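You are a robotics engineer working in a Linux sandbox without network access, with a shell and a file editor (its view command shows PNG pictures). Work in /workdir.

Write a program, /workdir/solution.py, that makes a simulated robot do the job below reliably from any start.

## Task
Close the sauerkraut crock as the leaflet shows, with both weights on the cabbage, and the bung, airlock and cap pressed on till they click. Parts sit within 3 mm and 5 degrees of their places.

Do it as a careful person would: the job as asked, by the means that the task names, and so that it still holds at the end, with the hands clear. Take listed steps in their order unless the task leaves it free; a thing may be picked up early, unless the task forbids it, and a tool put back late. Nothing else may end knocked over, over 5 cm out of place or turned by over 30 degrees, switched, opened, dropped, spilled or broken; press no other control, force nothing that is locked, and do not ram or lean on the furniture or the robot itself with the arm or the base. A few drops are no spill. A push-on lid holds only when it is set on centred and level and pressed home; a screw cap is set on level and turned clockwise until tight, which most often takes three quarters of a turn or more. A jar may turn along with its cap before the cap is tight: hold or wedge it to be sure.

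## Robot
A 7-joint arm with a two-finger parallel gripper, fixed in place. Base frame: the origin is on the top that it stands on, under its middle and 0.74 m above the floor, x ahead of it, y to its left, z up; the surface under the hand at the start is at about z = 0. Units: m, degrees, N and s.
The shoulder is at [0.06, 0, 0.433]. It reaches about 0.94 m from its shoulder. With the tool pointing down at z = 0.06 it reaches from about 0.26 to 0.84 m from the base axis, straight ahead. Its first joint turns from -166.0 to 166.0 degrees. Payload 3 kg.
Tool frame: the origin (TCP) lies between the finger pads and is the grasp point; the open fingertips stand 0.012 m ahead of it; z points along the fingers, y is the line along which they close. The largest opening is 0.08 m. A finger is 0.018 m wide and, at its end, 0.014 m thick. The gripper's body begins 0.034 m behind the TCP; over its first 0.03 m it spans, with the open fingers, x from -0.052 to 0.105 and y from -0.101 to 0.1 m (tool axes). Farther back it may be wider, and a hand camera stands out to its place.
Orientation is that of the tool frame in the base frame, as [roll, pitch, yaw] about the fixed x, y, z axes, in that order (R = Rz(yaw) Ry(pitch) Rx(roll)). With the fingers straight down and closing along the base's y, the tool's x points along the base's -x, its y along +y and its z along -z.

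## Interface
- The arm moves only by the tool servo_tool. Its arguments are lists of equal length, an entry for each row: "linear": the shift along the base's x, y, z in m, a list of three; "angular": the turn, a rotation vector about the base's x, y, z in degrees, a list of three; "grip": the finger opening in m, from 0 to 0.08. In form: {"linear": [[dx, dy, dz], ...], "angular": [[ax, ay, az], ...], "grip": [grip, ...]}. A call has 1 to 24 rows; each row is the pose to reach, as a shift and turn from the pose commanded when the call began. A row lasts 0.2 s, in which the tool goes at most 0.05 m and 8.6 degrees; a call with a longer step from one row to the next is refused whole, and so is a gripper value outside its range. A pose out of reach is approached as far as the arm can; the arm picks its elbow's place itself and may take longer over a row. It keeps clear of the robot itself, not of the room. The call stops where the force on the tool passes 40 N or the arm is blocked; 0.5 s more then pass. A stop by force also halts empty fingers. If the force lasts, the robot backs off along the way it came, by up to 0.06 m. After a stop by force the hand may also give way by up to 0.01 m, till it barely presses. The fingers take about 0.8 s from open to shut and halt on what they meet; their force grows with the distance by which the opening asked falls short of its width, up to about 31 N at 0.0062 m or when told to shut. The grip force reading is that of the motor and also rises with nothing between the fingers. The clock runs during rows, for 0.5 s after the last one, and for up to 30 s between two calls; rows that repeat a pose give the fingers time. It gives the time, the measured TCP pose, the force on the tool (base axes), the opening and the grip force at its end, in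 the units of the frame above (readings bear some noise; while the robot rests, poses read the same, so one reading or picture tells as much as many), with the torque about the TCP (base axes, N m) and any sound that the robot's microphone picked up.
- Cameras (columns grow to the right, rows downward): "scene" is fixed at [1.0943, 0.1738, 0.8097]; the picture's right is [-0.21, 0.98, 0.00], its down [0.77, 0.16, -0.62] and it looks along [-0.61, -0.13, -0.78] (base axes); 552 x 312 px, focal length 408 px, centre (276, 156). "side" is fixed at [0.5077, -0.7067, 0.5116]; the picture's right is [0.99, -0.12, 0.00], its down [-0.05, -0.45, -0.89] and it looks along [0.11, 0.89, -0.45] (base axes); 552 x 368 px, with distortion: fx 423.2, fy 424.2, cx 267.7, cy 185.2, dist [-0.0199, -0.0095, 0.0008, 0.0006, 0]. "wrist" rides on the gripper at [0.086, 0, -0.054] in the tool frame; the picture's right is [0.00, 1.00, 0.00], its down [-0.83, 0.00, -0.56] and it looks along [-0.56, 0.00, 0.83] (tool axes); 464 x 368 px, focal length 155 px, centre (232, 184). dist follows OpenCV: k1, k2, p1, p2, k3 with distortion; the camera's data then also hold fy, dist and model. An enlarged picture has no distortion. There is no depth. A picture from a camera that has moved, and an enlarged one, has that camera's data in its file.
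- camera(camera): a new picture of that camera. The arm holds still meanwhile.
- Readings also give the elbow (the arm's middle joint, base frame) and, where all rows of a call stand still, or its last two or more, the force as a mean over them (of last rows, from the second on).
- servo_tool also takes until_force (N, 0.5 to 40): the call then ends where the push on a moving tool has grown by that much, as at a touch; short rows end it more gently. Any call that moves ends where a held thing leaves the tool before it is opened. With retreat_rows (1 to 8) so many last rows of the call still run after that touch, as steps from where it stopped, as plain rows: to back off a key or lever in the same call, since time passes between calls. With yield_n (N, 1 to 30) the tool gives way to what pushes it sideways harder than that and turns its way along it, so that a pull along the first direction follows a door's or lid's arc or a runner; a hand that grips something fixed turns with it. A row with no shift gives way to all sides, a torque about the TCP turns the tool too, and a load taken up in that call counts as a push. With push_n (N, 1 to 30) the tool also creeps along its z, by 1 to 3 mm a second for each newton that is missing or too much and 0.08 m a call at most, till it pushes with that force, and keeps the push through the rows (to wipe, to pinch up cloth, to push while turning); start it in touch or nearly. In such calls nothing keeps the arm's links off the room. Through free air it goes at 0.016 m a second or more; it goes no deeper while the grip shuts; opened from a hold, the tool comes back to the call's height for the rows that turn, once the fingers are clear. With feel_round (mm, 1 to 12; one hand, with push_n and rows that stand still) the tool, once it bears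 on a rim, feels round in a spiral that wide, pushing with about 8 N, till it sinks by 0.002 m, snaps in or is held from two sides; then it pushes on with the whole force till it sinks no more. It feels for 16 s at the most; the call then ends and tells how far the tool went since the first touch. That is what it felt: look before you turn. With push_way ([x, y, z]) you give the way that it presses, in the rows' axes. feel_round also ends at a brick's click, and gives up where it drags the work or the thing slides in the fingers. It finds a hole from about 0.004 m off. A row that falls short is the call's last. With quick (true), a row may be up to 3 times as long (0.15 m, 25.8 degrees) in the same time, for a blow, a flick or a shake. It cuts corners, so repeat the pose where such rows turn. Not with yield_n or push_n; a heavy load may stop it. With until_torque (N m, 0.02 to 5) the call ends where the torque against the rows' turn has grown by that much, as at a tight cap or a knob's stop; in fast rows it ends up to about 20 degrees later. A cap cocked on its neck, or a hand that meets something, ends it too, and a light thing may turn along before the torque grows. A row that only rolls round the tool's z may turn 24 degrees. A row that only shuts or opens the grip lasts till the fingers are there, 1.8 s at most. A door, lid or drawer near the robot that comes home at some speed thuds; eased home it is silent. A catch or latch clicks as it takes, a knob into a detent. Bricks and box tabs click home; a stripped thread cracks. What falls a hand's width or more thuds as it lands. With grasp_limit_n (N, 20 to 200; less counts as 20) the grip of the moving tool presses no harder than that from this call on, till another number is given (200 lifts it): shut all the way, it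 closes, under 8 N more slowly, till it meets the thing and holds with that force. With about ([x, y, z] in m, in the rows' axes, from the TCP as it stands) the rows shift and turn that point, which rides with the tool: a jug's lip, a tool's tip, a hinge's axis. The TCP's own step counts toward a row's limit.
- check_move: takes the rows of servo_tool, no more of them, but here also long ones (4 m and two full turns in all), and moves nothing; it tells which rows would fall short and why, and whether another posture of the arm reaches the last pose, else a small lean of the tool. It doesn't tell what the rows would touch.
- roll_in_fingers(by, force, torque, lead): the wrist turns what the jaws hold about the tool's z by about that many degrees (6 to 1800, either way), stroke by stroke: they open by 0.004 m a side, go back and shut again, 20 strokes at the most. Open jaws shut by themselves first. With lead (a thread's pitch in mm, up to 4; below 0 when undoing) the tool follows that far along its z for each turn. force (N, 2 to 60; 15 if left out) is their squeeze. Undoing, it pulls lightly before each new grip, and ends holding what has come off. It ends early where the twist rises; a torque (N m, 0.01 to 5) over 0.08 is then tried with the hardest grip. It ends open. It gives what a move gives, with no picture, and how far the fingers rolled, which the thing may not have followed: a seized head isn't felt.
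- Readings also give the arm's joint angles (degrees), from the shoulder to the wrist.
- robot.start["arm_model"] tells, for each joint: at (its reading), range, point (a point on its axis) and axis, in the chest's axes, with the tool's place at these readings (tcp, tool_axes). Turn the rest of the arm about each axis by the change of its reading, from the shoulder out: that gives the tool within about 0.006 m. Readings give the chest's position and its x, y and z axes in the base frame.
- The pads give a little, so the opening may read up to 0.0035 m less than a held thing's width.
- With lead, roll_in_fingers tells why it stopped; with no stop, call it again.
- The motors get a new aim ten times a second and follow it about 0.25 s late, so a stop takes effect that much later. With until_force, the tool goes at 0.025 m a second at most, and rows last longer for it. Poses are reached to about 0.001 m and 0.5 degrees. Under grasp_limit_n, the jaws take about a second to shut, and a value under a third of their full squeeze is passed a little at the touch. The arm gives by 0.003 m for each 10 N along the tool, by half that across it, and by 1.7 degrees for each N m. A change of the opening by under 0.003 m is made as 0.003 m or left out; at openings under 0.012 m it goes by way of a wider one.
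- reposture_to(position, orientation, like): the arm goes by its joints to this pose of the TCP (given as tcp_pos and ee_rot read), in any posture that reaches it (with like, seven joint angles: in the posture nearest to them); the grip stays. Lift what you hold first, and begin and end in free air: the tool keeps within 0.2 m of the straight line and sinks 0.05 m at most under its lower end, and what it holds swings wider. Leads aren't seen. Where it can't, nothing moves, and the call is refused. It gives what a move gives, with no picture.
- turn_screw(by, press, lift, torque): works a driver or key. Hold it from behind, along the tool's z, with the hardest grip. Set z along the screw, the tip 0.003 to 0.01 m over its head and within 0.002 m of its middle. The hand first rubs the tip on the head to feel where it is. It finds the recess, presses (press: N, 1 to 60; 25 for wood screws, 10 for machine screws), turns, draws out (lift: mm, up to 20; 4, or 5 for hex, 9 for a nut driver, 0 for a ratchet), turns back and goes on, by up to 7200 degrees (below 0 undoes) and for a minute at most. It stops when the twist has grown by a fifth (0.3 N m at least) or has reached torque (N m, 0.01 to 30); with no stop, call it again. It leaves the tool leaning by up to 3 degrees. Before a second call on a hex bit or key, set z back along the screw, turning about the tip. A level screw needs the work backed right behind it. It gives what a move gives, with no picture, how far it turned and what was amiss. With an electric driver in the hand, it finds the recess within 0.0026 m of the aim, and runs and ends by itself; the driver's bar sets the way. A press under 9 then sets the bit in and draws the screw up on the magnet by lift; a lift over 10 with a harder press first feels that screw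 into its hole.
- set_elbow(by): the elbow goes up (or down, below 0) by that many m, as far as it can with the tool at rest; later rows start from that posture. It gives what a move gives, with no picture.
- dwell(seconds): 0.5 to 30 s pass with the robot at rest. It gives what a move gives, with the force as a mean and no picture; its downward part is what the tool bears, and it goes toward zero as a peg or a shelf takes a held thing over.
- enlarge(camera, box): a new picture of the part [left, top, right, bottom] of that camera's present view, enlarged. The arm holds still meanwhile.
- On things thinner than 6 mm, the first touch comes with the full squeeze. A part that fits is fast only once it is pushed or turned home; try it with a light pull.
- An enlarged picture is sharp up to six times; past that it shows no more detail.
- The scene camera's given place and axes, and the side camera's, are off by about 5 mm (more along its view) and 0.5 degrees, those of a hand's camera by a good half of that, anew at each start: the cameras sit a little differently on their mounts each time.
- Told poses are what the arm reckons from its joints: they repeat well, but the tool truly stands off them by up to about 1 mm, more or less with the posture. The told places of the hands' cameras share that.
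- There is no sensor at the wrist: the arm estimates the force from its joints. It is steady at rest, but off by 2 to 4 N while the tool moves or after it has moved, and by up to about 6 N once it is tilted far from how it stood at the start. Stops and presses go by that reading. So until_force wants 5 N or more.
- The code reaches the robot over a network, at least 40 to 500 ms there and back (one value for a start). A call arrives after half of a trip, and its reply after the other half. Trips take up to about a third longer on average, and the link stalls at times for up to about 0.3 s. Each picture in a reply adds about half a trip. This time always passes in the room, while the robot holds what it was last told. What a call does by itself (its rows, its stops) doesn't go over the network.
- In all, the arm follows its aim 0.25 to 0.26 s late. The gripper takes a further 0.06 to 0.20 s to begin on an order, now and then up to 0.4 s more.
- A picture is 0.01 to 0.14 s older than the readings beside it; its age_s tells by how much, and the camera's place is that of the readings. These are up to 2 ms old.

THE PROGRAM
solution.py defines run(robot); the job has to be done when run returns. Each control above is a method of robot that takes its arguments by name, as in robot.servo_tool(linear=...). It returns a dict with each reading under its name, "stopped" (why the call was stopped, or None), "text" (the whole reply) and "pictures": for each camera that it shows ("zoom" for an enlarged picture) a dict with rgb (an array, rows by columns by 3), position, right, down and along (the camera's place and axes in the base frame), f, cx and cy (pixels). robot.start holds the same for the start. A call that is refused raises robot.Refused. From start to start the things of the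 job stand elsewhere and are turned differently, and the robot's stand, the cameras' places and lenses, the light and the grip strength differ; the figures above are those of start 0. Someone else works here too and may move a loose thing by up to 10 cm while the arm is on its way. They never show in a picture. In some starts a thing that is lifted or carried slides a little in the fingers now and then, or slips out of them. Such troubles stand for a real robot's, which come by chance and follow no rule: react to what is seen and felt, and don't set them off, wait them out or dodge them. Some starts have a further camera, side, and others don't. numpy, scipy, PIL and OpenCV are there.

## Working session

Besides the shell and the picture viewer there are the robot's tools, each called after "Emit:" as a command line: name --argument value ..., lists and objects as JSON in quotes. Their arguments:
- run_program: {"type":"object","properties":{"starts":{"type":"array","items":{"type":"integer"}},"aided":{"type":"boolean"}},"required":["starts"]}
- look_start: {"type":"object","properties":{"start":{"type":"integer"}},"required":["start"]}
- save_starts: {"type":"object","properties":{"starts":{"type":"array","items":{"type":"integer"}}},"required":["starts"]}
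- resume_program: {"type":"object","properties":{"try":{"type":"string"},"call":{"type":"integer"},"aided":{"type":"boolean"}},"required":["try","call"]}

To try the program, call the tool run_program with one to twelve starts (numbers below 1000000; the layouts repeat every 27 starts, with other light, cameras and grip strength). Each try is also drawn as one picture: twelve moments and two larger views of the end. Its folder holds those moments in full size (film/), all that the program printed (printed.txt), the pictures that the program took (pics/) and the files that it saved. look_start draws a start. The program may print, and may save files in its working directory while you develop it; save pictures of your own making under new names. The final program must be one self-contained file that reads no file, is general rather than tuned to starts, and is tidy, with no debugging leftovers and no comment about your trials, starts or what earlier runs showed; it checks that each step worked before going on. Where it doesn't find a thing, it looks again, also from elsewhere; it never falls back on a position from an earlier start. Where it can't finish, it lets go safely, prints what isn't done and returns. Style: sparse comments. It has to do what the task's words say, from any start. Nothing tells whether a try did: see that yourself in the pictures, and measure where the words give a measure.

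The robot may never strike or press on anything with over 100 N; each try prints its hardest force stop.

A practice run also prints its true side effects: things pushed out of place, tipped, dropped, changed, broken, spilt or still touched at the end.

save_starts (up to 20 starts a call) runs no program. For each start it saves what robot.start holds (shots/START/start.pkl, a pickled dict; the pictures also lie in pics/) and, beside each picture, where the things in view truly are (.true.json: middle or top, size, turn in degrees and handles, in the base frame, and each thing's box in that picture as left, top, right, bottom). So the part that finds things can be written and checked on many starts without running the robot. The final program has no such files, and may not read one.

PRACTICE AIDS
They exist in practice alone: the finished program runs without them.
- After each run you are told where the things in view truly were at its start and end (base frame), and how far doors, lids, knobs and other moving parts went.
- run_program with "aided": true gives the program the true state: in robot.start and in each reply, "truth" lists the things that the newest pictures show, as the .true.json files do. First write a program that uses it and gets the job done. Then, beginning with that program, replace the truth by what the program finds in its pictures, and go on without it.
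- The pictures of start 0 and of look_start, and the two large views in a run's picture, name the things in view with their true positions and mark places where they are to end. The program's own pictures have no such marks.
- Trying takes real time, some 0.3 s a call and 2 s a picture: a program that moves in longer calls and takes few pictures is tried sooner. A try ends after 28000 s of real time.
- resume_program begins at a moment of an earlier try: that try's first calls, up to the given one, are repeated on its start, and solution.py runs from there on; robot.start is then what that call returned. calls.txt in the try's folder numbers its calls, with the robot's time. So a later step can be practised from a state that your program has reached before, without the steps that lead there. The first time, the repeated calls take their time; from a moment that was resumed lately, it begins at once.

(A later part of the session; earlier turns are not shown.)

```bash
cd /workdir; cmp solution.py runs/029_start420341/solution.py && echo "identical to the tested file"; python3 -c "import ast;ast.parse(open('solution.py').read())"; awk 'length>120' solution.py | wc -l; grep -n "#" solution.py | cut -c1-170; grep -n "print(" solution.py | cut -c1-150; cat runs/029_*/printed.txt | sort | uniq -c; for d in runs/01[0-9]_* runs/02[0-3]_*; do [ -f $d/diag.txt ] || echo "$d: $(tail -1 $d/printed.txt | cut -c1-90)"; done
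```

```text
identical to the tested file
0
505:LEAN = {"cap": .26, "weight": .12, "cover": .08}  # tilt (rad) of a part that rests on a board's edge
506:RIMS = {"bell": (10.6, 7.5), "cap": (21.5, 18)}  # radii (mm) on a cup's rim and just inside it
508:# kind: the ways it can rest, its tint against the table's (red, blue, tolerance), points that show the tint
642:        self.caution = 3 * MM  # extra room for the gripper's body and the links; lessened where nothing else works
917:# kind: its handles, each a width, the stretch of the axis that the pads may take and the best place on it (mm)
1126:# kind: what it is set on, its seat in that thing's frame, and how far above that it may be let go (mm)
1129:# kind: the merit from which a look from afar is believed, and the one needed from close by
1252:        cupped = sunk and thing.kind == "bell"  # from straight above it is pale on pale
1584:        play = 7 if wanted == "bell" else 2 * ease  # the fingers cannot reach a bell that is in the airlock
1619:                del self.stack[1 if len(self.stack) < 4 else -1:]  # what it may have struck is measured again
1635:                print(f"Trying again: {trouble}.")
1654:            print(f"Giving up: {trouble}.")
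1659:        print(f"Not done: {'; '.join(undone)}." if undone else "The crock is closed.")
     10 The crock is closed.
      1 Trying again: the airlock stopped 16 mm short of its place.
      2 Trying again: the airlock stopped 17 mm short of its place.
      2 Trying again: the airlock stopped 18 mm short of its place.
      1 Trying again: the crock is not seen where it was.
      1 Trying again: the hand met something on its way to the airlock.
runs/018_start1081: Not done: the cap is not in its place.
runs/018_start20: The crock is closed.
runs/018_start2003: The crock is closed.
runs/018_start21: The crock is closed.
runs/018_start22: The crock is closed.
runs/018_start23: The crock is closed.
runs/018_start24: Not done: the bell sits 3 mm off centre.
runs/018_start25: The crock is closed.
runs/018_start26: The crock is closed.
runs/018_start3015: The crock is closed.
```

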